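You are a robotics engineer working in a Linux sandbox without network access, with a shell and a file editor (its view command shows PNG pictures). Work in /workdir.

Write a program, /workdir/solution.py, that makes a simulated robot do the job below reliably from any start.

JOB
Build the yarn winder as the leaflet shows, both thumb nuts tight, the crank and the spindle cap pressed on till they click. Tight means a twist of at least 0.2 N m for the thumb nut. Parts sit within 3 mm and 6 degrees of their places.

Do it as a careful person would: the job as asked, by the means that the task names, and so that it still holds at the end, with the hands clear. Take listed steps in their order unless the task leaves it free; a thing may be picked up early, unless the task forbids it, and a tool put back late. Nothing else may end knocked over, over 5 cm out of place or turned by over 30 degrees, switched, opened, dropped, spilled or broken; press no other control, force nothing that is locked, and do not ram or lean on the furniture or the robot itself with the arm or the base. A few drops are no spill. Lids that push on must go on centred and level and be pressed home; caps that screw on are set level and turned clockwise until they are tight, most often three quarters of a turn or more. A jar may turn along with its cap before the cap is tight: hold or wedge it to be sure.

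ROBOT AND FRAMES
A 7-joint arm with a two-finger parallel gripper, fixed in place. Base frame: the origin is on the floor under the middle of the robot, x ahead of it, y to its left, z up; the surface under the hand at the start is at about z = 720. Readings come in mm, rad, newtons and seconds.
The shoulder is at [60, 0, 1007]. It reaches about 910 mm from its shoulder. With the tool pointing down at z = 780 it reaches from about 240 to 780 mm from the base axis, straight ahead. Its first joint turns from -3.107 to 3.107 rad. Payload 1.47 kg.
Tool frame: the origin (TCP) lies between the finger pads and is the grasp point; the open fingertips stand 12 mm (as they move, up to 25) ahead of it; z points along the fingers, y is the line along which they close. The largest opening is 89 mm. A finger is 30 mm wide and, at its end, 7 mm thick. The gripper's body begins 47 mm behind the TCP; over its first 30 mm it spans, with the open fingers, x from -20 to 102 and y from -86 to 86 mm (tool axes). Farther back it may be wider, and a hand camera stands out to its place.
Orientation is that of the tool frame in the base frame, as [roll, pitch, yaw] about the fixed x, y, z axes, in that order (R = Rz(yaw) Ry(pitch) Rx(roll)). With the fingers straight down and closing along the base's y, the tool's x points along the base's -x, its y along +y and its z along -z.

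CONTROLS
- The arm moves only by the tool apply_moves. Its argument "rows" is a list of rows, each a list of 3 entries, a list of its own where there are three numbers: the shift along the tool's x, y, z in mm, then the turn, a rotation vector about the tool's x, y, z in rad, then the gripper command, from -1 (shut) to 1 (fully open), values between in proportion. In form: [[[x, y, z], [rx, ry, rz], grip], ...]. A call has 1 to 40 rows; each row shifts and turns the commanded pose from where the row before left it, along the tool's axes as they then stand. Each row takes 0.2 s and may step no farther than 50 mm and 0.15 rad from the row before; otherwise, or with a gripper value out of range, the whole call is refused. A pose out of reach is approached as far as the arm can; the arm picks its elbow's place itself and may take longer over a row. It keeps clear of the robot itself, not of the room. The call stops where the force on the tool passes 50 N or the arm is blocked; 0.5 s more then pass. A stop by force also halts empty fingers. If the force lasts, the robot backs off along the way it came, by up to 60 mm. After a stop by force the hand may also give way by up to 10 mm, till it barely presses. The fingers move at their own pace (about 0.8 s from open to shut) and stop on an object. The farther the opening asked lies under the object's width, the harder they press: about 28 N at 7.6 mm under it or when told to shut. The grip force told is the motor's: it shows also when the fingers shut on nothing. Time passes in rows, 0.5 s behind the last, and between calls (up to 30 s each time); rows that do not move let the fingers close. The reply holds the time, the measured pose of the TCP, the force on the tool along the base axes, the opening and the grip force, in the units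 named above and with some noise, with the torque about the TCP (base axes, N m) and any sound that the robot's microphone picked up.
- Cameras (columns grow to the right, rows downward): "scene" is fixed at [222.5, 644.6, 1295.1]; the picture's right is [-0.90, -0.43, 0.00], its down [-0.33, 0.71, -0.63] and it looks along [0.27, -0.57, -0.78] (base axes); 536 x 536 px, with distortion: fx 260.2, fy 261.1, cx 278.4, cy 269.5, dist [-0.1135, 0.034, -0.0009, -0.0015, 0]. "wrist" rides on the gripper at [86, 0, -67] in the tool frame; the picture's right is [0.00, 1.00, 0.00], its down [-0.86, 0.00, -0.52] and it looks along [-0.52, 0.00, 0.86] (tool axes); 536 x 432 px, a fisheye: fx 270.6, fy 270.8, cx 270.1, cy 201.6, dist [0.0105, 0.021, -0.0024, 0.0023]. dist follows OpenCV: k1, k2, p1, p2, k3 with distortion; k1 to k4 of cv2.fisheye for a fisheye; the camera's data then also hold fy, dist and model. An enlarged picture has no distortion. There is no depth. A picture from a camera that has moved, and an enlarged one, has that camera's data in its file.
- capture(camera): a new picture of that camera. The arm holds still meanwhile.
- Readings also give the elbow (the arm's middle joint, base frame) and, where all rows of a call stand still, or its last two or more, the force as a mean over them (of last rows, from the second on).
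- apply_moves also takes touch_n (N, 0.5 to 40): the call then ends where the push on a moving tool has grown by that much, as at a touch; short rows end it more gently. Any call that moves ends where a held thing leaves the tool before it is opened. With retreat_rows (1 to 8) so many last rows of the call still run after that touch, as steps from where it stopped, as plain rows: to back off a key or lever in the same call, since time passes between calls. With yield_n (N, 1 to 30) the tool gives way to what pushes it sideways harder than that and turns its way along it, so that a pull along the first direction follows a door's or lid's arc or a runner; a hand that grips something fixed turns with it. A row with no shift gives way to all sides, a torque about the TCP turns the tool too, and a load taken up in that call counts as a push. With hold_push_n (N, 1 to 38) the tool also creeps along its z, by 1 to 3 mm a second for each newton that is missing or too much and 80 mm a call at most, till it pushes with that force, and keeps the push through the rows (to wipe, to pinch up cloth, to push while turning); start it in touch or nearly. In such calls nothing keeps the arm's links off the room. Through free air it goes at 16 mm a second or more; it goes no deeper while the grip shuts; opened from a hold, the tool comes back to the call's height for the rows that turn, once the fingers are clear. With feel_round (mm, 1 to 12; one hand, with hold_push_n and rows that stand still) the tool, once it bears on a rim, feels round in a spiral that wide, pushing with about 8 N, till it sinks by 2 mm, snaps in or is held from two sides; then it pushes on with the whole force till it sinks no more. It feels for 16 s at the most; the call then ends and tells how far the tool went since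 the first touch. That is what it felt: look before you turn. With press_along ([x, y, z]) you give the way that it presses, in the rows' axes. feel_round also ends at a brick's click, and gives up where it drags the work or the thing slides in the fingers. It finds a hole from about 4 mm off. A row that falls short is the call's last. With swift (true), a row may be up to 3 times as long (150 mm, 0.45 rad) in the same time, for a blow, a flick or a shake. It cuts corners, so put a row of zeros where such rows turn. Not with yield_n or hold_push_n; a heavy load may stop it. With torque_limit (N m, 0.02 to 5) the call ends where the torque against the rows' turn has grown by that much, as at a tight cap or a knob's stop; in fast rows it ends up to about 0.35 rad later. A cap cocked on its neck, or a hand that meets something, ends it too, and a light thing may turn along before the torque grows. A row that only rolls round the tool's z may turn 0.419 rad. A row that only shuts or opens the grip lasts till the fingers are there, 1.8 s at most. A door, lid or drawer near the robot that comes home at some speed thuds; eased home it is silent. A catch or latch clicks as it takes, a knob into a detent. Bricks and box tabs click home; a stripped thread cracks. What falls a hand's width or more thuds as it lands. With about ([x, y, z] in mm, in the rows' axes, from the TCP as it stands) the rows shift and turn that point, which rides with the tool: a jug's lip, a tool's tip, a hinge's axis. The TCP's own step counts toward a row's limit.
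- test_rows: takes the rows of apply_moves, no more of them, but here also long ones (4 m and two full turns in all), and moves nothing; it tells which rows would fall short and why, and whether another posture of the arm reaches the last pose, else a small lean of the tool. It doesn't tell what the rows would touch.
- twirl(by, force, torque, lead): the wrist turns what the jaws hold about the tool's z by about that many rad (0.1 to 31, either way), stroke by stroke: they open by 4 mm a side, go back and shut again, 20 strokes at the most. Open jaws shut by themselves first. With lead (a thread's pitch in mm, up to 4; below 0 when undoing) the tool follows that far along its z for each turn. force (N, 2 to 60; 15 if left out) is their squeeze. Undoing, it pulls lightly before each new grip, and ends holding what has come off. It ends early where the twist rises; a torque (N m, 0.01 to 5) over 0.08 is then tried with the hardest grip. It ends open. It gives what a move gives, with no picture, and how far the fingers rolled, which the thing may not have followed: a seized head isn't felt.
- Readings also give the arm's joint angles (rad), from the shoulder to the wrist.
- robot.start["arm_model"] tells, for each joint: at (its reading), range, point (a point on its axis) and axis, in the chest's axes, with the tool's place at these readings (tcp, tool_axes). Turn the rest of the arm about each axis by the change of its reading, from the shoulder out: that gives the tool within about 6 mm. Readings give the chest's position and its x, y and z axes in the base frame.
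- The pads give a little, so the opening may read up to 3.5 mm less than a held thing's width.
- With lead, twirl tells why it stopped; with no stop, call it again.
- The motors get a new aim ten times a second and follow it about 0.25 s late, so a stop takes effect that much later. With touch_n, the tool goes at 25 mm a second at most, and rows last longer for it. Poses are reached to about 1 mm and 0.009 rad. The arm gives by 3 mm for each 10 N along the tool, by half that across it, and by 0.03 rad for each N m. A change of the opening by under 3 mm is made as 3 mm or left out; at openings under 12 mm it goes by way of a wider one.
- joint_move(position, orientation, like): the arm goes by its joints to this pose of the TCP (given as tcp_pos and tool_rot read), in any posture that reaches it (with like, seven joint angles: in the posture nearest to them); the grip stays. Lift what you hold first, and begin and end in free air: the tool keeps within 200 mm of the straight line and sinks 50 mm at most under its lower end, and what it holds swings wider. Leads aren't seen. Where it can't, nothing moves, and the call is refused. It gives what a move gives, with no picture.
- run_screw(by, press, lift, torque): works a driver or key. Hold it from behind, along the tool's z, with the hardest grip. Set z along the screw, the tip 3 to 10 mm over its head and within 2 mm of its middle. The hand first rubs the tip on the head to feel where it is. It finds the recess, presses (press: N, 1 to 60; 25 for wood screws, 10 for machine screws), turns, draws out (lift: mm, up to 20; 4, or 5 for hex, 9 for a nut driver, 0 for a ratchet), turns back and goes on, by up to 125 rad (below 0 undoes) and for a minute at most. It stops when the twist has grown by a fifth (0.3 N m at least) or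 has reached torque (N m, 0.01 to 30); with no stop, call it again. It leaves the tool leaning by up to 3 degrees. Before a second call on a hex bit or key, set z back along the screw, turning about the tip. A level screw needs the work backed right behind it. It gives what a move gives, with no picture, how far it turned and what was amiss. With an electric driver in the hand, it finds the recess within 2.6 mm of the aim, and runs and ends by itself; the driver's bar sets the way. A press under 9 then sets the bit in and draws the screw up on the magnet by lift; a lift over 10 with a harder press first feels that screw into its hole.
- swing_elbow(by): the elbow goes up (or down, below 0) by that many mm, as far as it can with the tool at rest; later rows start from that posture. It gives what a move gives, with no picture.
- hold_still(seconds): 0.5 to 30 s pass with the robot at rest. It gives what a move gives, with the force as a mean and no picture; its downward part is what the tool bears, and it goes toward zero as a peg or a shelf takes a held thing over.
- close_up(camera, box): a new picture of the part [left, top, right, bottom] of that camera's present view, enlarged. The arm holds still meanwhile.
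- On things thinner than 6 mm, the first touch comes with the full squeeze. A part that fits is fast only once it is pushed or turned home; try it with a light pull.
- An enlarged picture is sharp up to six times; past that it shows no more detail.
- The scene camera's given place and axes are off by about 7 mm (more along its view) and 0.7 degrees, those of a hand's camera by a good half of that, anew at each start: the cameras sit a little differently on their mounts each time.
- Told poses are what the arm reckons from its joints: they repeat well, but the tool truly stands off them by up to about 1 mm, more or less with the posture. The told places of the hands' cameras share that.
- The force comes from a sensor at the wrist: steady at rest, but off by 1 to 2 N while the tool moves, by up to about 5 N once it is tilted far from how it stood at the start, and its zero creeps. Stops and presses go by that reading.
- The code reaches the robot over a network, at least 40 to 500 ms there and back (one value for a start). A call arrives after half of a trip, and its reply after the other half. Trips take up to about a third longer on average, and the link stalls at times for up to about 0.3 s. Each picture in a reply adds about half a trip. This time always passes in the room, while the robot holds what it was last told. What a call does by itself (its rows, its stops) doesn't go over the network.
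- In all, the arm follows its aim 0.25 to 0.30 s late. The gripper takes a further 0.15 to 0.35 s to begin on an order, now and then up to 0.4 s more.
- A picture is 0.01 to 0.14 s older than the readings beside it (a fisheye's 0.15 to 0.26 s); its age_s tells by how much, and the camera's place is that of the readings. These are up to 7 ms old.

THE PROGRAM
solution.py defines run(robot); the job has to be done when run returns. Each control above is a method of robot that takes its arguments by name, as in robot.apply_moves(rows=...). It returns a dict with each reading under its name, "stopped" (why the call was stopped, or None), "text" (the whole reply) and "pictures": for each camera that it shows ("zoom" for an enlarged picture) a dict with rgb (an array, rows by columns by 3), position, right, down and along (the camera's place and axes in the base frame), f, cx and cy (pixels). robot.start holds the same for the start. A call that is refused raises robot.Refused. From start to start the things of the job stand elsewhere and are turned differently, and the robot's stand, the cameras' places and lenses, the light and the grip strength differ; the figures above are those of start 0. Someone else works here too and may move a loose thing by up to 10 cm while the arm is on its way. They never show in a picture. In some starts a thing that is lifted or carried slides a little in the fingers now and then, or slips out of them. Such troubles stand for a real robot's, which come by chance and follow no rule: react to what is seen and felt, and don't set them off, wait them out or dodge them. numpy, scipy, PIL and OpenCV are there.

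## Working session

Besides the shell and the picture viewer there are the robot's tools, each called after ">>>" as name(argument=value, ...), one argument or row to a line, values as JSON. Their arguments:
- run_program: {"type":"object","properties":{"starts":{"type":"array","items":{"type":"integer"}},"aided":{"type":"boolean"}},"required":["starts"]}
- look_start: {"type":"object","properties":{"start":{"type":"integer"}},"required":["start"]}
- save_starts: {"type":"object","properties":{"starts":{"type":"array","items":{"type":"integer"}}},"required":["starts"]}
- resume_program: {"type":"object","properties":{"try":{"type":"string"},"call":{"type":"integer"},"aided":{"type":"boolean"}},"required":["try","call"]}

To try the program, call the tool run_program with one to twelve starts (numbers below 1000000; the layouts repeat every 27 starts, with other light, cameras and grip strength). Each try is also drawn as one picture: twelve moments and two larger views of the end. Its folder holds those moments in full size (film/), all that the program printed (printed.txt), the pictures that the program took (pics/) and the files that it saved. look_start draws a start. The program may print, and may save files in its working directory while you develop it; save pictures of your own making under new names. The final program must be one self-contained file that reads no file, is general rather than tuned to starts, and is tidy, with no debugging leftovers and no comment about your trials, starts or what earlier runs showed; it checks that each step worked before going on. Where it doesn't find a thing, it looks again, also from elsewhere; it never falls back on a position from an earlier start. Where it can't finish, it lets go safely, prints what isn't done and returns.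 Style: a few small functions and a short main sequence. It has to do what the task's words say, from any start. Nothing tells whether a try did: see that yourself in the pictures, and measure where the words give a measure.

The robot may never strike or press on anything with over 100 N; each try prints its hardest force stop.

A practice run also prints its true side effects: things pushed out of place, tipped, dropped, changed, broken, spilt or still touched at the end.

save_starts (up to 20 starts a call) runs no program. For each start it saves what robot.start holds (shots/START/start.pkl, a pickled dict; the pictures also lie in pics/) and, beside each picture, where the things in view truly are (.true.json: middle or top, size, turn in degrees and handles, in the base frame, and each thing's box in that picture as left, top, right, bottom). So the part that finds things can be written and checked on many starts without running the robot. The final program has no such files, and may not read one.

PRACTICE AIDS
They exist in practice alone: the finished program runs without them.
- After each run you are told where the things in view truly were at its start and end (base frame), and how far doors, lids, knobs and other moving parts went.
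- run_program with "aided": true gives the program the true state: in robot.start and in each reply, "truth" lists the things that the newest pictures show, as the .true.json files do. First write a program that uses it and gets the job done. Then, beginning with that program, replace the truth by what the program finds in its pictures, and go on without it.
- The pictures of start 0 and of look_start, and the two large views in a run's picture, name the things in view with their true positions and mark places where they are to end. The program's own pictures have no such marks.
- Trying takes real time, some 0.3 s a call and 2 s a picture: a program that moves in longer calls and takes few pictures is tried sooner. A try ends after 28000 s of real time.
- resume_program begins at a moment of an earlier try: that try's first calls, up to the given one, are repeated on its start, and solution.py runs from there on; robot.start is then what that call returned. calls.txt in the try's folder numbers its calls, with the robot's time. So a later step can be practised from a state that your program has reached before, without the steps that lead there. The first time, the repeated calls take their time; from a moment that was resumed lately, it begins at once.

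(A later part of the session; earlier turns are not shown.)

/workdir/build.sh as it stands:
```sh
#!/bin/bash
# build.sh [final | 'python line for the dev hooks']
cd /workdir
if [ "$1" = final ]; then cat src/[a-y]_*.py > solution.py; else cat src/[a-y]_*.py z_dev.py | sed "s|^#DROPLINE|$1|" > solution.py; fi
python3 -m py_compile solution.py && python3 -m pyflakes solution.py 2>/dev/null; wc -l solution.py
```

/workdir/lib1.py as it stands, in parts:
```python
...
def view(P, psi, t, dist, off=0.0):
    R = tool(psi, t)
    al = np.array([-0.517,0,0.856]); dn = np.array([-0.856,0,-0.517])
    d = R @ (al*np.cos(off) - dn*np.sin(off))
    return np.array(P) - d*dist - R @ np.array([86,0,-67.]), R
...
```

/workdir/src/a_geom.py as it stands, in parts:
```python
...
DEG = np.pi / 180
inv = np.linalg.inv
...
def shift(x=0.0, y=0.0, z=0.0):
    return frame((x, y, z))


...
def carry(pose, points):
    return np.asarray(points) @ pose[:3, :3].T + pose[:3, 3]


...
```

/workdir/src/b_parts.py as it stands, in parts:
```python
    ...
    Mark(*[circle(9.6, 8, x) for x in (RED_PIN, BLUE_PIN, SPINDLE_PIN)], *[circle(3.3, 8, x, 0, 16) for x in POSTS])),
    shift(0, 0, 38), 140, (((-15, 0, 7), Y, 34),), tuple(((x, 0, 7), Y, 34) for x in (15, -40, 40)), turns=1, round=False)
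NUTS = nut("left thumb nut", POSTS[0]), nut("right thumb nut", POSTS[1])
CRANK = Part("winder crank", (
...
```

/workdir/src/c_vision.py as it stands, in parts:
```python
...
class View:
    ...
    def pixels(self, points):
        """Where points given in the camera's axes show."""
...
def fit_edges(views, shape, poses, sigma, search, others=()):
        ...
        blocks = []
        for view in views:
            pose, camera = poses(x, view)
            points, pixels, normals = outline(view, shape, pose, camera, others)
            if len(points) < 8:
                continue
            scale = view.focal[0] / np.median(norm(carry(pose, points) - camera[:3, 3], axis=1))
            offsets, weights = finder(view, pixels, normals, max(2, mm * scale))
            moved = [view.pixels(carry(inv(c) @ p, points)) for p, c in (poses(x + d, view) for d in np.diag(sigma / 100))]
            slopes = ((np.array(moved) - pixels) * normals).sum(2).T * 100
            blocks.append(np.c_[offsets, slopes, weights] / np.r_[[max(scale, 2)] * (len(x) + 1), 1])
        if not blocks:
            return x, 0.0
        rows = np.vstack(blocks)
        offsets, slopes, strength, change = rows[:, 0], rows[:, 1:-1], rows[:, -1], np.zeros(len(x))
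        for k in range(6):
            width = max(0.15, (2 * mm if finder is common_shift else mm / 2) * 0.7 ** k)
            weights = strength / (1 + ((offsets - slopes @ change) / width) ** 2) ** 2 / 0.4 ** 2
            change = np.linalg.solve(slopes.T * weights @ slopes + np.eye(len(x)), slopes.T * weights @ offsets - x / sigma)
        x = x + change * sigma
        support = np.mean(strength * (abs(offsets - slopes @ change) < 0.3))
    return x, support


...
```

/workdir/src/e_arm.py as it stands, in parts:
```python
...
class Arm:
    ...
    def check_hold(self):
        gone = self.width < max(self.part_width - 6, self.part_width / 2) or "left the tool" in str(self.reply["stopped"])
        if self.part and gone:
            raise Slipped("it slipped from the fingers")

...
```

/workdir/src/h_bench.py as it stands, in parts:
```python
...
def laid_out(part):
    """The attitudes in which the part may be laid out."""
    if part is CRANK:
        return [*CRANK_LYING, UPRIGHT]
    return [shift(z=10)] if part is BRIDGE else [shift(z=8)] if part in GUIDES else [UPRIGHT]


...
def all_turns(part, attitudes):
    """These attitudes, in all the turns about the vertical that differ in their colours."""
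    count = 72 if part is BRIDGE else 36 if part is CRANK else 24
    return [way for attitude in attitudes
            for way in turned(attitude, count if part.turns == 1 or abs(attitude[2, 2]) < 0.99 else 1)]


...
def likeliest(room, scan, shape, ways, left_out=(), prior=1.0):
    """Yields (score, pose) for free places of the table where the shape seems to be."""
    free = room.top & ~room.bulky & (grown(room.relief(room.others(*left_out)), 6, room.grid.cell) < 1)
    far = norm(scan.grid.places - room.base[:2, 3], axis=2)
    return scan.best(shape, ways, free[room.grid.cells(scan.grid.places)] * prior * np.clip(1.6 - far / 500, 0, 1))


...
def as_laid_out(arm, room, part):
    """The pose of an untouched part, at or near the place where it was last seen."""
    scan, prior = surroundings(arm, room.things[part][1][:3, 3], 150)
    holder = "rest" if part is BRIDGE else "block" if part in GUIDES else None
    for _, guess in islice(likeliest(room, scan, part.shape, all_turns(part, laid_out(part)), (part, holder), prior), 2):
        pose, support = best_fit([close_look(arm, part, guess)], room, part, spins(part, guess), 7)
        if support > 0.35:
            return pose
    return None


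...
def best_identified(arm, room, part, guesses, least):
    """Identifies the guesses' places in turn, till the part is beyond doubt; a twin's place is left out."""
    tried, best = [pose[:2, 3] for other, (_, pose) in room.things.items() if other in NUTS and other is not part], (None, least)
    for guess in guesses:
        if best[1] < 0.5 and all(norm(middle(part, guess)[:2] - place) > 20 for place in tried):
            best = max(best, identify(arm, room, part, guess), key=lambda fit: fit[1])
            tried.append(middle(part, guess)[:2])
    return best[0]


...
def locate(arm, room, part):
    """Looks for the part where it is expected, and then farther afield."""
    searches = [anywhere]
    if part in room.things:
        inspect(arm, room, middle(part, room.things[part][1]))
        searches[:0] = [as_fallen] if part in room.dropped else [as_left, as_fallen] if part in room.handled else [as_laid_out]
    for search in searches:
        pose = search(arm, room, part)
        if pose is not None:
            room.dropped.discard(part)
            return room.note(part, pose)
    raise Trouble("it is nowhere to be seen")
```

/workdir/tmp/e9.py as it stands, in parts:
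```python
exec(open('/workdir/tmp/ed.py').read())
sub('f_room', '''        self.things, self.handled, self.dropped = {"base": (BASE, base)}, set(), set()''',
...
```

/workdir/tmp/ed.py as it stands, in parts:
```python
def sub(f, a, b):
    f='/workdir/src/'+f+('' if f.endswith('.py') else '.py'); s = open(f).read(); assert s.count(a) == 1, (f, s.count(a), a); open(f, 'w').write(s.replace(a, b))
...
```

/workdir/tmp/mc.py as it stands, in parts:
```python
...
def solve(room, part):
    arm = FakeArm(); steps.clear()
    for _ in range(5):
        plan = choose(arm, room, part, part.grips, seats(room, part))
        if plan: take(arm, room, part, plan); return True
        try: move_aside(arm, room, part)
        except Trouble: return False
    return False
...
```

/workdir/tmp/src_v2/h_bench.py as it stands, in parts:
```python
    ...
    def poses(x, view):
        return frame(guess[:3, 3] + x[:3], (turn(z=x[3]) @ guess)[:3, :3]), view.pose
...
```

```bash
cd /workdir && cat src/i_job.py; cat z_dev.py
```

```text
# ---------------------------------------------------------------- handling parts

SPOTS = np.r_[0, 0, 0.9 * np.exp(1j * np.pi / 3 * np.array([0, 3, 1, 4, 2, 5])), 1.7 * np.exp(5j * np.pi / 6 * np.arange(12))]


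def seats(room, part):
    """The poses in which the part may go home; a gear's teeth have to meet its neighbour's gaps.

    A guide that has fallen over may first be stood in its hole in any turn.
    """
    seat = room.base @ part.seat
    mate = {BLUE: RED, SPINDLE: BLUE}.get(part)
    if mate:
        mate_turn = yaw(inv(room.base) @ room.things[mate][1])
        seat = seat @ turn(z=np.pi + (np.pi - mate_turn * mate.turns) / part.turns)
    poses = [(0, seat @ turn(z=2 * np.pi * k / part.turns)) for k in range(part.turns)]
    if part in GUIDES and room.things[part][1][2, 2] < 0.9:
        poses += [(5, seat @ way) for way in turned(UPRIGHT, 24)]
    return poses


def spare_places(room, part, attitude):
    """Poses on free stretches of the table, well within reach, as (cost, pose)."""
    taken = ~room.top | (np.maximum(room.relief(room.others(part)), room.clutter) > 1)
    free, reach = distance_to(taken, room.grid.cell), norm(room.grid.places - SHOULDER[:2], axis=2)
    merit = np.minimum(free, 80) - abs(reach - 500) / 8 - norm(room.grid.places - room.base[:2, 3], axis=2) / 20
    merit[free < 45] -= 100
    places, best = [], merit.max()
    for _ in range(5):
        cell = np.unravel_index(merit.argmax(), merit.shape)
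        spot = room.grid.places[cell]
        ways = [shift(*spot - middle(part, way)[:2], TABLE) @ way for way in turned(attitude, 24)]
        places += [((best - merit[cell]) / 20, way) for way in ways
                   if extent(part)[1] < 100 or free[room.grid.cells(carry(way, skin(part.shape, 4)))].min() > 6]
        merit[norm(room.grid.places - spot, axis=2) < 60] = -np.inf
    return places


def attitudes(part):
    """The ways in which the part can be set down, the most upright first."""
    tipping = [resting(part, turn(y=tilt * DEG)) for tilt in part.tipping]
    return sorted(fallen(part) + tipping, key=lambda way: -way[2, 2])


def fit_for_next(room, part, places):
    """Those places from which the hand can take the part on: to its seat, or at least nearer to upright."""
    space, there = Space(room, room.others(part)), places[0][1]
    if there[2, 2] > 0.99 or part in GUIDES:
        options = [(cost + easiest(seats(room, part), grasp, width, space)[0], width, grasp)
                   for cost, width, grasp in grasps(room, part, part.grips, (there, room.base @ part.seat))]
    else:
        spot = shift(*there[:2, 3], TABLE + 12 * (part in SQUAT))
        better = [spot @ way for way in attitudes(part) if way[2, 2] > there[2, 2] + 0.3]
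        options = next(filter(None, (list(grasps(room, part, part.grips + part.spare_grips, (there, goal)))
                                     for goal in better)), [])
    options = sorted(options, key=lambda option: option[0])[:12]
    rated = [(cost + min([more + easiest([(0, pose)], grasp, width, space)[0] for more, width, grasp in options],
                         default=np.inf), pose) for cost, pose in places]
    return [place for place in rated if place[0] < np.inf]


def choose(arm, room, part, grips, goals):
    """The best plan that the arm can follow, or None."""
    for plan in plans(room, part, grips, goals) if goals else ():
        over = [shift(z=60) @ plan.pick, plan.pick, shift(z=80) @ plan.pick, shift(z=part.entry + 30) @ plan.place, plan.place]
        if arm.can_follow([pose for a, b in zip([arm.aim, *over], over) for pose in between(a, b, 4)]):
            return plan
    return None


def hover(arm, room, pose):
    """Takes the tool straight over the pose."""
    approach(arm, room, pose)
    arm.line(frame((*pose[:2, 3], arm.aim[2, 3]), pose[:3, :3]))


def reach_down(arm, room, pose):
    hover(arm, room, pose)
    if not arm.line(pose, 1 / 9, touch_n=6) and arm.pose[2, 3] > pose[2, 3] + 2:
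        raise Trouble("the hand met something")


def still_there(arm, room, part, pose, within):
    again, support = fit_part([close_look(arm, part, pose)], room, part, pose, 3)
    if support < 0.25 or norm(middle(part, again) - middle(part, pose)) > within:
        raise Trouble("it has moved")
    return again


def take(arm, room, part, plan):
    """Grasps the part, looking at it again on the way down and before closing."""
    planned = room.things[part][1]
    arm.set_fingers(plan.opening)
    approach(arm, room, plan.pick @ shift(z=-75))
    pose = still_there(arm, room, part, planned, 5)
    reach_down(arm, room, pose @ inv(planned) @ plan.pick)
    pose = still_there(arm, room, part, pose, 2)
    room.handled.add(part)
    arm.set_fingers(0)
    if not max(plan.width - 5, plan.width / 2) < arm.width < plan.width + 3:
        arm.set_fingers(plan.opening)
        raise Trouble("the grasp missed")
    del room.things[part]
    room.fast.discard(part)
    held = inv(arm.pose) @ pose
    arm.part, arm.part_width, arm.clicked = part, arm.width, False
    arm.held = shift(y=(inv(plan.pick) @ planned)[1, 3] - held[1, 3]) @ held


def measure_held(arm, room):
    """Fits the part as it sits between the pads, where it may have slid down or swung.

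    Its size in the picture says little about its distance, so a shift along the ray is fitted but not kept.
    """
    part, pads, down = arm.part, shift(z=15), unit(-arm.pose[2, :3] * (1, 0, 1))
    view = close_look(arm, part, shift(z=-4) @ arm.pose @ arm.held, 38)
    ray = unit(middle(part, arm.pose @ arm.held) - view.pose[:3, 3])

    def fit(held, search):
        moved = lambda x: shift(*x[:3] @ [down, Y, np.cross(Y, down)]) @ pads @ turn(*x[3:6]) @ inv(pads) @ held
        sigma = [2, 0.3, 0.5, 0.004, 0.03, 0.003 if part.round else 0.01, 1.5]
        poses = lambda x, view: (shift(*x[6] * ray) @ arm.pose @ moved(x), view.pose)
        x, support = fit_edges([view], part.shape, poses, sigma, search, room.others())
        return moved(x), support

    fits = [(*fit(shift(*slide * down) @ arm.held, 4), slide) for slide in (0, 4, 8, 12)]
    held, support = fit(max(fits, key=lambda entry: entry[1] - entry[2] / 200)[0], 3)
    if support > 0.3:
        arm.held = held


def sighted(arm, room, part, seat):
    """The seat as the camera sees it from here, by the thing that takes the part."""
    host = {CRANK: RED, PLATTER: SPINDLE, CONE: SPINDLE, CAP: SPINDLE}.get(part, "base")
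    shape, pose = room.things[host]
    if host != "base":
        pose = frame((room.base @ host.seat)[:3, 3], turn(z=yaw(pose))[:3, :3])
    view = arm.look(carry(seat, (0, 0, part.entry if part is not BRIDGE else 0)), 130)
    others = [*room.others(host), (part.shape, arm.pose @ arm.held)]
    x, support = fit_edges([view], shape, lambda x, view: (shift(*x) @ pose, view.pose), [0.7, 0.7, 0.3], 0, others)
    return shift(*x[:2]) @ seat if support > 0.3 else seat


def let_go(arm, room):
    part, arm.part = arm.part, None
    room.things[part] = part.shape, arm.pose @ arm.held
    arm.set_fingers(arm.width + 15)
    approach(arm, room, arm.aim)


def gap_over(arm, seat):
    return (arm.pose @ arm.held)[2, 3] - seat[2, 3]


def lower(arm, seat, force):
    """Lowers the held part till it bears, at most a little past its seat; it creeps at first."""
    way = gap_over(arm, seat) + 3
    depths = np.r_[np.arange(1, min(way, 7)), np.arange(7, way, 2.5), way]
    arm.follow([shift(z=-depth) @ arm.aim for depth in depths], touch_n=force)


def set_down(arm, room, place):
    part = arm.part
    approach(arm, room, place @ inv(arm.held))
    measure_held(arm, room)
    hover(arm, room, place @ inv(arm.held))
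    lower(arm, place, 4)
    let_go(arm, room)
    room.things[part] = part.shape, place
    if part in SQUAT:
        room.dropped.add(part)


def move_aside(arm, room, part):
    """Sets the part down in a free place: upright, or else as near to upright as can be.

    A squat part that is turned over may be let go a little over the table, as the fingers jut out under it.
    """
    here = room.things[part][1]
    for attitude in attitudes(part):
        places = spare_places(room, part, attitude)
        if places and (attitude[2, 2] < 0.1 or part.turns == 1):
            places = fit_for_next(room, part, places)
        for lift in (0, 4, 8, 12, 16) if part in SQUAT and attitude[2, 2] > here[2, 2] + 0.3 else (0,):
            goals = [(cost, shift(z=lift) @ pose) for cost, pose in places]
            if plan := choose(arm, room, part, part.grips + part.spare_grips, goals):
                take(arm, room, part, plan)
                return set_down(arm, room, plan.place @ inv(plan.pick) @ here)
    raise Trouble("there is no way to grasp it")


def rock(arm, seat, angle):
    """Turns the held gear to and fro under a light push, so that its teeth find the gaps."""
    angles = np.r_[np.linspace(0, angle, 6), np.linspace(angle, -angle, 12)]
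    arm.push(3, [seat @ turn(z=swing) @ inv(seat) @ arm.aim for swing in angles])


def slide_on(arm, room, seat):
    """Takes the held part down to its seat, or a nut to the start of its thread.

    Where it stands up on something, it is lifted a little and tried at spots round about.
    """
    part, level, lowest, tries = arm.part, arm.part.entry, arm.part.entry, 0
    enough = 7.5 if part in NUTS else 4 if part in (CRANK, CAP) else 2
    while tries < len(SPOTS):
        arm.settle(shift(SPOTS[tries].real, SPOTS[tries].imag, level + 3) @ seat @ inv(arm.held))
        lower(arm, seat, 7)
        if gap_over(arm, seat) > enough:
            if part in (BLUE, SPINDLE) and 5 < gap_over(arm, seat) < 12:
                rock(arm, seat, np.pi / part.turns)
            elif tries % 7 == 2:
                arm.push(10, feel_round=3)
            elif tries % 7 == 1:
                measure_held(arm, room)
        tries += 1
        if norm((inv(seat) @ arm.pose @ arm.held)[:2, 3]) < 6:
            if gap_over(arm, seat) < enough:
                return
            level, tries = gap_over(arm, seat), 1 if gap_over(arm, seat) < lowest - 3 else tries
            lowest = min(lowest, level)
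    raise Trouble("it does not go on")


def put_on(arm, room, part, plan):
    seat = plan.place @ inv(plan.pick) @ room.things[part][1]
    take(arm, room, part, plan)
    approach(arm, room, shift(z=part.entry + 12) @ seat @ inv(arm.held))
    measure_held(arm, room)
    reach_down(arm, room, shift(z=part.entry + 12) @ seat @ inv(arm.held))
    seat = sighted(arm, room, part, seat)
    slide_on(arm, room, seat)
    if part in (CRANK, CAP) and not arm.clicked:
        arm.push(19)
    if part in (CRANK, CAP) and arm.clicked:
        room.fast.add(part)
    height = max(gap_over(arm, seat), 0) if part in NUTS else 0
    let_go(arm, room)
    room.things[part] = part.shape, shift(z=height) @ seat


# ---------------------------------------------------------------- fastening

def nut_grasp(seat, heading, lean):
    """The fingers round a nut, with their lowest corners 4 mm over the bridge."""
    return tool(carry(seat, (0, 0, 10)), heading, lean) @ shift(z=6 - 16 * np.tan(abs(lean)) - fingertip(26))


def nut_stroke(room, part, seat):
    """A long clockwise sweep of the hand round the nut that meets nothing, as poses."""
    space, sweeps = Space(room, room.others(part, BRIDGE)), []
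    for lean in (0, -10, 10, -15, 15):
        poses = [nut_grasp(seat, bearing(seat[:3, 3]) + swing, lean * DEG) for swing in np.arange(2.8, -2.8, -0.1)]
        risks = [space.risk(limb_at(pose, 36, 26)) if awkwardness(pose) < np.inf else np.inf for pose in poses]
        for first, count in product(range(len(poses)), range(6, 25)):
            if first + count <= len(poses):
                cost = 40 / count + max(risks[first:first + count]) + abs(lean) / 10 + abs(first + count / 2 - 28) / 100
                sweeps.append((cost, poses[first:first + count]))
    cost, sweep = min(sweeps, key=lambda entry: entry[0])
    if cost == np.inf:
        raise Trouble("there is no room to turn it")
    return sweep


def wind_back(arm, sweep):
    """Opens the fingers round the nut, goes back to the start of the sweep and shuts them."""
    nearest = np.argmin([abs(wrap(heading_of(pose) - heading_of(arm.aim))) for pose in sweep])
    arm.set_fingers(36)
    arm.aim_here()
    arm.follow(sweep[nearest::-1])
    arm.set_fingers(0)
    if not 22 < arm.width < 29:
        raise Trouble("it is not on its post")


def peak_twist(arm, sweep):
    """Turns the nut in small steps till it takes 0.3 N m; gives the highest twist read."""
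    arm.note(arm.robot.hold_still(seconds=1))
    zero, peak = arm.reply["wrist_torque"][2], 0.0
    for count, pose in enumerate(pose for a, b in zip(sweep, sweep[1:9]) for pose in between(a, b, 0.4)):
        arm.follow([pose])
        peak = max(peak, arm.reply["wrist_torque"][2] - zero)
        if peak >= 0.3 or count > 6 and peak < 0.06:
            break
    return peak


def screw_down(arm, room, part):
    seat = frame((*room.things[part][1][:2, 3], TABLE + part.seat[2, 3]))
    sweep = nut_stroke(room, part, seat)
    sinking, peaks = [shift(z=-0.8 * k / len(sweep)) @ pose for k, pose in enumerate(sweep)], []
    arm.set_fingers(36)
    reach_down(arm, room, sweep[len(sweep) // 2])
    for _ in range(700 // len(sweep)):
        wind_back(arm, sweep)
        if not arm.follow(sinking, torque_limit=0.17):
            wind_back(arm, sweep)
            peaks.append(peak_twist(arm, sweep))
            if max(peaks) > 0.27 or sum(peak > 0.22 for peak in peaks) > 2:
                arm.set_fingers(36)
                room.things[part] = part.shape, seat
                return room.fast.add(part)
    raise Trouble("it does not come tight")


def press_home(arm, room, part):
    """Presses on the part's top with the shut fingers till it clicks."""
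    top = carry(room.things[part][1], (0, 0, 14 if part is CRANK else 18))
    arm.set_fingers(0)
    pose = tool(top + (fingertip(0) + 5) * Z, yaw(room.base) + np.pi / 2)
    reach_down(arm, room, pose)
    arm.line(shift(z=-12) @ pose, 1 / 16, touch_n=4)
    for force in (20, 28, 36):
        if not arm.clicked:
            arm.push(force)
    if not arm.clicked:
        raise Trouble("it does not click")
    room.fast.add(part)


# ---------------------------------------------------------------- the job

def height_on_seat(room, part):
    """How far the part stands over its seat, if it is in line with it and rightly turned."""
    miss = inv(room.base @ part.seat) @ room.things[part][1]
    askew = abs(wrap(yaw(miss), 2 * np.pi / part.turns)) if part.turns < 3 else 0
    return miss[2, 3] if norm(miss[:2, 3]) < 2.7 and miss[2, 2] > 0.99 and askew < 5 * DEG else np.inf


def make_safe(arm, room):
    """Puts down whatever the hand holds, and lifts the hand clear."""
    part = arm.part
    try:
        arm.check_hold()
        if part:
            attitude = resting(part, frame(axes=(arm.pose @ arm.held)[:3, :3]))
            places = spare_places(room, part, shift(z=4) @ attitude)
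            pose = easiest(places, inv(arm.held), round(arm.part_width), Space(room, room.others()))[1]
            set_down(arm, room, shift(z=-4) @ (places[0][1] if pose is None else pose @ arm.held))
    except Slipped:
        arm.part = None
        room.things[part] = part.shape, shift(*(arm.pose @ arm.held)[:2, 3], TABLE)
        room.dropped.add(part)
    arm.set_fingers(max(arm.opening, arm.width + 8))
    approach(arm, room, shift(z=30) @ arm.aim)


def fit_on(arm, room, part):
    """Looks where the part is and takes it a stage on, till it is seen to be home and is fast.

    Gives the troubles that it met.
    """
    troubles = []
    for _ in range(20):
        try:
            locate(arm, room, part)
            height = height_on_seat(room, part)
            if part in NUTS and height < 8.5 and not (part in room.fast and height < 3):
                screw_down(arm, room, part)
            elif part in (CRANK, CAP) and height < 6 and part not in room.fast:
                press_home(arm, room, part)
            elif -6 < height < 3:
                return troubles
            elif plan := choose(arm, room, part, part.grips, seats(room, part)):
                put_on(arm, room, part, plan)
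            else:
                move_aside(arm, room, part)
        except (Trouble, arm.robot.Refused) as trouble:
            print(f"{part.name}: {trouble}")
            troubles.append(str(trouble))
            make_safe(arm, room)
            if troubles.count(str(trouble)) > 3:
                break
    raise Trouble(f"the {part.name} could not be fitted")


def run(robot):
    arm, room, left = Arm(robot), None, list(STEPS)
    try:
        room = survey(arm)
        while left:
            troubles, done = fit_on(arm, room, left[0]), STEPS[:STEPS.index(left.pop(0))]
            if troubles:
                left += [part for part in EXPOSED if part in done and part not in left]
    except (Trouble, robot.Refused) as trouble:
        print(f"Stopped: {trouble}. Not done: {', '.join(part.name for part in left)}.")
    with suppress(robot.Refused):
        if room:
            make_safe(arm, room)
            approach(arm, room, shift(z=80) @ arm.aim)
    if not left:
        print("The yarn winder is built.")


# ==== development hooks (not part of the final program)
import pickle as _pk, sys as _sys
np.set_printoptions(precision=2, suppress=True, linewidth=200)
_log = open("log.txt", "w") if __name__ != "solution_check" else None
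_n = [0]
def L(*a): print(*a, file=_log, flush=True)
def _d(P): return "(%.1f %.1f %.1f h%.1f l%.1f)" % (*P[:3, 3], heading_of(P) / DEG, np.arcsin(np.clip(P[2, 0], -1, 1)) / DEG)
_KNOWN = {'stopped','text','clock','tcp_pos','tool_rot','ft_force','wrist_torque','grip_width','gripper_force','joint angles','elbow','chest position','chest axes','truth','pictures','scene','wrist','arm_model'}
class _Robot:
    def __init__(s, r): s._r = r; s.start = r.start; s.Refused = r.Refused; s.k = 0
    def __getattr__(s, name):
        def call(**kw):
            rep = getattr(s._r, name)(**kw); s.k += 1
            who = [f.f_code.co_name for f in (_sys._getframe(i) for i in range(1, 6))]
            who = [w for w in who if w not in ("follow", "line", "set_fingers", "push", "call", "<lambda>", "w", "rest")][:2]
            if name == "test_rows": L("  #%d test" % s.k, rep["text"][:200])
            elif "tcp_pos" in rep and (name != "hold_still" or kw["seconds"] > .5):
                P = frame(rep["tcp_pos"], Rotation.from_euler("xyz", rep["tool_rot"]).as_matrix())
                L("  #%d" % s.k, "<".join(who), name[:5], len(kw.get("rows", "")), {k: v for k, v in kw.items() if k not in ("rows", "position", "orientation", "like")} or "", "t%.0f" % rep["clock"], _d(P), "F", rep["ft_force"], "T", rep["wrist_torque"], "w", rep["grip_width"], rep["stopped"] or "",
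                  {k: v for k, v in rep.items() if k not in _KNOWN and not k.startswith(("joints", "hardest", "mean force"))} or "", ("q", np.round(rep["joint angles"], 1).tolist(), round(rep["elbow"][2])) if "approach" in who else "")

            return rep
        return call
_fit = fit_edges
_fits = []
def fit_edges(views, shape, poses, sigma, search, others=()):
    x, sup = _fit(views, shape, poses, sigma, search, others)
    if _sys._getframe(2).f_code.co_name in ("<genexpr>", "<listcomp>") or _sys._getframe(1).f_code.co_name == "fit" and search == 4: return x, sup
    _n[0] += 1; name = next((p.name for p in STEPS if p.shape is shape), "base"); who = _sys._getframe(2).f_code.co_name
    L("  fit%d" % _n[0], who, name, np.array(x) * np.where(np.array(sigma) < .2, 1e3, 1) * (np.array(sigma) > 0), "sup %.2f" % sup, "" if who == "calibrate" else poses(x, views[-1])[0][:3, 3])
    v = views[-1]; pose, cam = poses(x, v); im = v.rgb[:, :, ::-1].copy()
    for u in outline(v, shape, pose, cam, others)[1]: cv2.circle(im, (int(u[0] * 16), int(u[1] * 16)), 14, (0, 255, 0), -1, cv2.LINE_AA, 4)
    cv2.putText(im, "%d %s %s %.2f" % (_n[0], who, name, sup), (4, 24), 0, .8, (255, 255, 255), 2)
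    cv2.imwrite("fit%03d.jpg" % _n[0], im)
    return x, sup
def _wrapf(name, show):
    f = globals()[name]
    def w(*a, **k):
        r = f(*a, **k); show(r, *a); return r
    globals()[name] = w
def _cv(v): return dict(rgb=v.rgb, told=v.told, pose=v.pose, focal=v.focal, centre=v.centre, dist=v.dist, fisheye=v.fisheye, tool=v.cover[0][1] if v.cover else None, width=float(v.cover[0][0][-3].low[1] * 2) if v.cover else None)
_views = []
_look = Arm.look
def _look2(self, *a):
    v = _look(self, *a); c = _cv(v); c["call"] = self.robot.k; c["who"] = _sys._getframe(1).f_code.co_name; del c["rgb"]; _views.append(c); return v
Arm.look = _look2
_wrapf("choose", lambda r, arm, room, part, *a: L("PLAN", part.name, r and ("%.1f" % r.cost, r.width, _d(r.pick), _d(r.place))))
_wrapf("take_stock", lambda r, room, *a: L("STOCK", {getattr(k, "name", k): np.round(v[1][:2, 3]).tolist() for k, v in room.things.items()}))
_wrapf("calibrate", lambda r, arm, *a: L("CAL", step_of(r[0]) * [1, 1, 1, 1, 1, 1 / DEG], step_of(arm.mount) * [1, 1, 1, 1e3, 1e3, 1e3]))
_wrapf("peak_twist", lambda r, *a: L("PEAK %.2f" % r))
_wrapf("nut_stroke", lambda r, *a: L("SWEEP", len(r), _d(r[0]), _d(r[-1])))
_wrapf("height_on_seat", lambda r, room, part: L("AT", part.name, "%.1f" % r, (inv(room.base) @ room.things[part][1])[:3, 3], "tilt %.0f" % (np.arccos(np.clip(room.things[part][1][2, 2], -1, 1)) / DEG)))
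_wrapf("lower", lambda r, arm, seat, f: L("GAP", arm.part.name, (inv(seat) @ arm.pose @ arm.held)[:3, 3]))
_wrapf("identify", lambda r, arm, room, part, g: L("IDENT", part.name, g[:3, 3], r[0][:3, 3], "tilt %.0f" % (np.arccos(np.clip(r[0][2, 2], -1, 1)) / DEG), "%.2f" % r[1]))
_mh = measure_held
def measure_held(arm, room):
    h = arm.held; _mh(arm, room); L("HELD", arm.part.name, step_of(shift(z=-15) @ arm.held @ inv(h) @ shift(z=15)) * [1, 1, 1, 1e3, 1e3, 1e3])
DROPS = {}
_rng = None
_follow = Arm.follow
def _follow2(self, poses, **o):
    global _rng
    if _rng is None: _rng = np.random.default_rng(int(abs(self.robot.start["pictures"]["scene"]["rgb"].astype(int).sum())) + SEED)
    if self.part and DROPS.get(self.part.name.split()[-1] if "gear" not in self.part.name[-4:] else self.part.name.split()[0], 0) > 0 and len(poses) > 4 and _sys._getframe(1).f_code.co_name == "approach":
        key = self.part.name.split()[-1] if "gear" not in self.part.name[-4:] else self.part.name.split()[0]; DROPS[key] -= 1
        k = int(_rng.integers(1, len(poses) - 1)); rows = self.rows(poses[:k + 2])
        for r in rows[max(k - 2, 0):]: r[2] = float(min(1, 2 * (self.width + 8) / OPEN - 1))
        self.note(self.robot.apply_moves(rows=rows)); self.aim = poses[:k + 2][-1]; L("DROP", self.part.name)
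        return _follow(self, [self.aim])
    return _follow(self, poses, **o)
Arm.follow = _follow2
SEED = 0
_fit_on = fit_on
def fit_on(arm, room, part):
    try: return _fit_on(arm, room, part)
    except Trouble as t:
        L("FAILED", part.name)
        if not DROPS or part in STEPS[:4]: raise
        print("FAILED", part.name)
#DROPLINE
_run = run
def run(robot):
    try: _run(_Robot(robot))
    finally: _pk.dump(_views, open("views.pkl", "wb"))
```

```bash
cd /workdir && cp -r src tmp/src_v7 && ./build.sh final && awk 'length > 120 {print FILENAME": "FNR": "length}' src/*.py; python3 - <<'E'
import re,ast
s=open('/workdir/solution.py').read()
t=ast.parse(s)
names=[]
for n in ast.walk(t):
    if isinstance(n,(ast.FunctionDef,ast.ClassDef)): names.append(n.name)
for n in t.body:
    if isinstance(n,ast.Assign):
        for x in ast.walk(n.targets[0]):
            if isinstance(x,ast.Name): names.append(x.id)
for n in names:
    c=len(re.findall(r'\b'+n+r'\b',s))
    if c<2: print('unused',n)
print(len(names))
L=sorted([(n.end_lineno-n.lineno+1,n.name) for n in ast.walk(t) if isinstance(n,ast.FunctionDef)])[-12:]
print(L)
E
cat tmp/ed.py; cat brief.py
```

```text
1781 solution.py
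src/b_parts.py: 74: 122
src/c_vision.py: 125: 123
src/c_vision.py: 135: 124
src/e_arm.py: 82: 122
src/h_bench.py: 271: 121
src/h_bench.py: 344: 129
src/h_bench.py: 377: 127
src/i_job.py: 5: 126
src/i_job.py: 67: 127
unused run
241
[(16, 'run'), (16, 'screw_down'), (17, 'survey'), (18, 'explain'), (18, 'grasps'), (18, 'take'), (19, 'follow'), (20, 'measure_held'), (21, 'plans'), (24, 'slide_on'), (27, 'fit_on'), (32, 'fit_edges')]
def sub(f, a, b):
    f='/workdir/src/'+f+('' if f.endswith('.py') else '.py'); s = open(f).read(); assert s.count(a) == 1, (f, s.count(a), a); open(f, 'w').write(s.replace(a, b))
def swap(f, name, new):
    """replace a top-level def/class"""
    import re
    f='/workdir/src/'+f+('' if f.endswith('.py') else '.py'); s = open(f).read(); m = re.search(r'^(def|class) %s\b.*?(?=^\S|\Z)' % name, s, re.S | re.M); assert m, name
    tail = m.group(0)[len(m.group(0).rstrip('\n')):]
    open(f, 'w').write(s[:m.start()] + new.strip('\n') + tail + s[m.end():])
import sys, glob, re
for run in sys.argv[1:]:
  for d in sorted(glob.glob(f'/workdir/runs/{run}*')):
    out = []; 
    for l in open(d + '/log.txt'):
        l = l.replace('thumb nut', 'nut')
        if l.startswith('PLAN'):
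            m = re.match(r"PLAN (.*?) (None|\('([\d.]+)'.*l(-?\d+)\.\d\).*l(-?\d+)\.\d\).*)", l)
            nm = m.group(1).split()[0] if 'nut' in l or 'guide' in l or 'gear' in m.group(1).split()[-1] else m.group(1).split()[-1]
            out.append(f"|{nm}:-" if m.group(2) == 'None' else f"|{nm} c{float(m.group(3)):.0f}" + (f" l{m.group(4)}/{m.group(5)}" if int(m.group(4)) or int(m.group(5)) else ''))
        elif l.startswith('GAP'): out.append('g%.0f' % float(l.strip().rstrip(']').split()[-1].lstrip('[')))
        elif l.startswith('PEAK'): out.append('P' + l.split()[1][1:])
        elif l.startswith('IDENT'): out.append('ID%s@%s' % (l.split()[-1][1:4], l.split()[-2]))
        elif l.startswith('AT') and ' inf ' not in l: out.append('=' + re.search(r' (-?\d+\.\d) \[', l).group(1))
        elif l.startswith('HELD'):
            v = [float(x) for x in re.findall(r'-?\d+\.\d*', l)]
            if (v[0]**2 + v[2]**2) ** .5 > 3: out.append('s%.0f' % (v[0]**2 + v[2]**2) ** .5)
        else:
            if l.startswith('DROP'): out.append('DROP')
            if l.startswith('FAILED'): out.append('FAILED')
            if 'feel_round' in l: out.append('FR')
            if 'rock' in l: out.append('ROCK')
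            if "'heard'" in l: out.append(re.search(r"'heard': '([^']*)", l).group(1).upper())
            if 'left the tool' in l: out.append('SLIP')
            if 'leant' in l: out.append('LEANT')
            if 'press_home' in l and 'hold_push' in l: out.append('PH')
            if 'untangle joint' in l: out.append('UT')
            if 'fell short' in l or 'blocked' in l or 'force passed' in l: out.append('SHORT#' + l.split()[0][1:])
    print(d.split('/')[-1], re.sub(r'(\|\w+:- )\1+', r'\1', ' '.join(out) + ' '))
```

```bash
cd /workdir && python3 - <<'E'
exec(open('/workdir/tmp/ed.py').read())
sub('b_parts','''    shift(0, 0, 38), 140, (((-15, 0, 7), Y, 34),), tuple(((x, 0, 7), Y, 34) for x in (15, -40, 40)), turns=1, round=False)''',
'''    shift(0, 0, 38), 140, (((-15, 0, 7), Y, 34),), tuple(((x, 0, 7), Y, 34) for x in (15, -40, 40)),
    turns=1, round=False)''')
sub('c_vision','''            moved = [view.pixels(carry(inv(c) @ p, points)) for p, c in (poses(x + d, view) for d in np.diag(sigma / 100))]
''','''            nudged = (poses(x + step, view) for step in np.diag(sigma / 100))
            moved = [view.pixels(carry(inv(c) @ p, points)) for p, c in nudged]
''')
sub('c_vision','''            change = np.linalg.solve(slopes.T * weights @ slopes + np.eye(len(x)), slopes.T * weights @ offsets - x / sigma)
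''','''            weighted = slopes.T * weights
            change = np.linalg.solve(weighted @ slopes + np.eye(len(x)), weighted @ offsets - x / sigma)
''')
sub('e_arm','''        gone = self.width < max(self.part_width - 6, self.part_width / 2) or "left the tool" in str(self.reply["stopped"])
        if self.part and gone:
''','''        empty = self.width < max(self.part_width - 6, self.part_width / 2)
        if self.part and (empty or "left the tool" in str(self.reply["stopped"])):
''')
sub('h_bench','''    for _, guess in islice(likeliest(room, scan, part.shape, all_turns(part, laid_out(part)), (part, holder), prior), 2):
''','''    ways = all_turns(part, laid_out(part))
    for _, guess in islice(likeliest(room, scan, part.shape, ways, (part, holder), prior), 2):
''')
sub('h_bench','''    tried, best = [pose[:2, 3] for other, (_, pose) in room.things.items() if other in NUTS and other is not part], (None, least)
''','''    tried = [pose[:2, 3] for other, (_, pose) in room.things.items() if other in NUTS and other is not part]
    best = None, least
''')
sub('h_bench','''        searches[:0] = [as_fallen] if part in room.dropped else [as_left, as_fallen] if part in room.handled else [as_laid_out]
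''','''        if part in room.dropped:
            searches = [as_fallen, anywhere]
        else:
            searches = [as_left, as_fallen, anywhere] if part in room.handled else [as_laid_out, anywhere]
''')
sub('i_job','''SPOTS = np.r_[0, 0, 0.9 * np.exp(1j * np.pi / 3 * np.array([0, 3, 1, 4, 2, 5])), 1.7 * np.exp(5j * np.pi / 6 * np.arange(12))]
''','''# Offsets (x + iy) at which a part is tried on its seat.
SPOTS = np.r_[0, 0, 0.9 * np.exp(60j * DEG * np.array([0, 3, 1, 4, 2, 5])), 1.7 * np.exp(150j * DEG * np.arange(12))]
''')
sub('i_job','''        over = [shift(z=60) @ plan.pick, plan.pick, shift(z=80) @ plan.pick, shift(z=part.entry + 30) @ plan.place, plan.place]
''','''        over = [shift(z=60) @ plan.pick, plan.pick, shift(z=80) @ plan.pick,
                shift(z=part.entry + 30) @ plan.place, plan.place]
''')
sub('i_job','range(700 // len(sweep))','range(1000 // len(sweep))')
E
awk 'length > 120 {print FILENAME": "FNR": "length}' src/*.py; ./build.sh
```

```text
1877 solution.py
```

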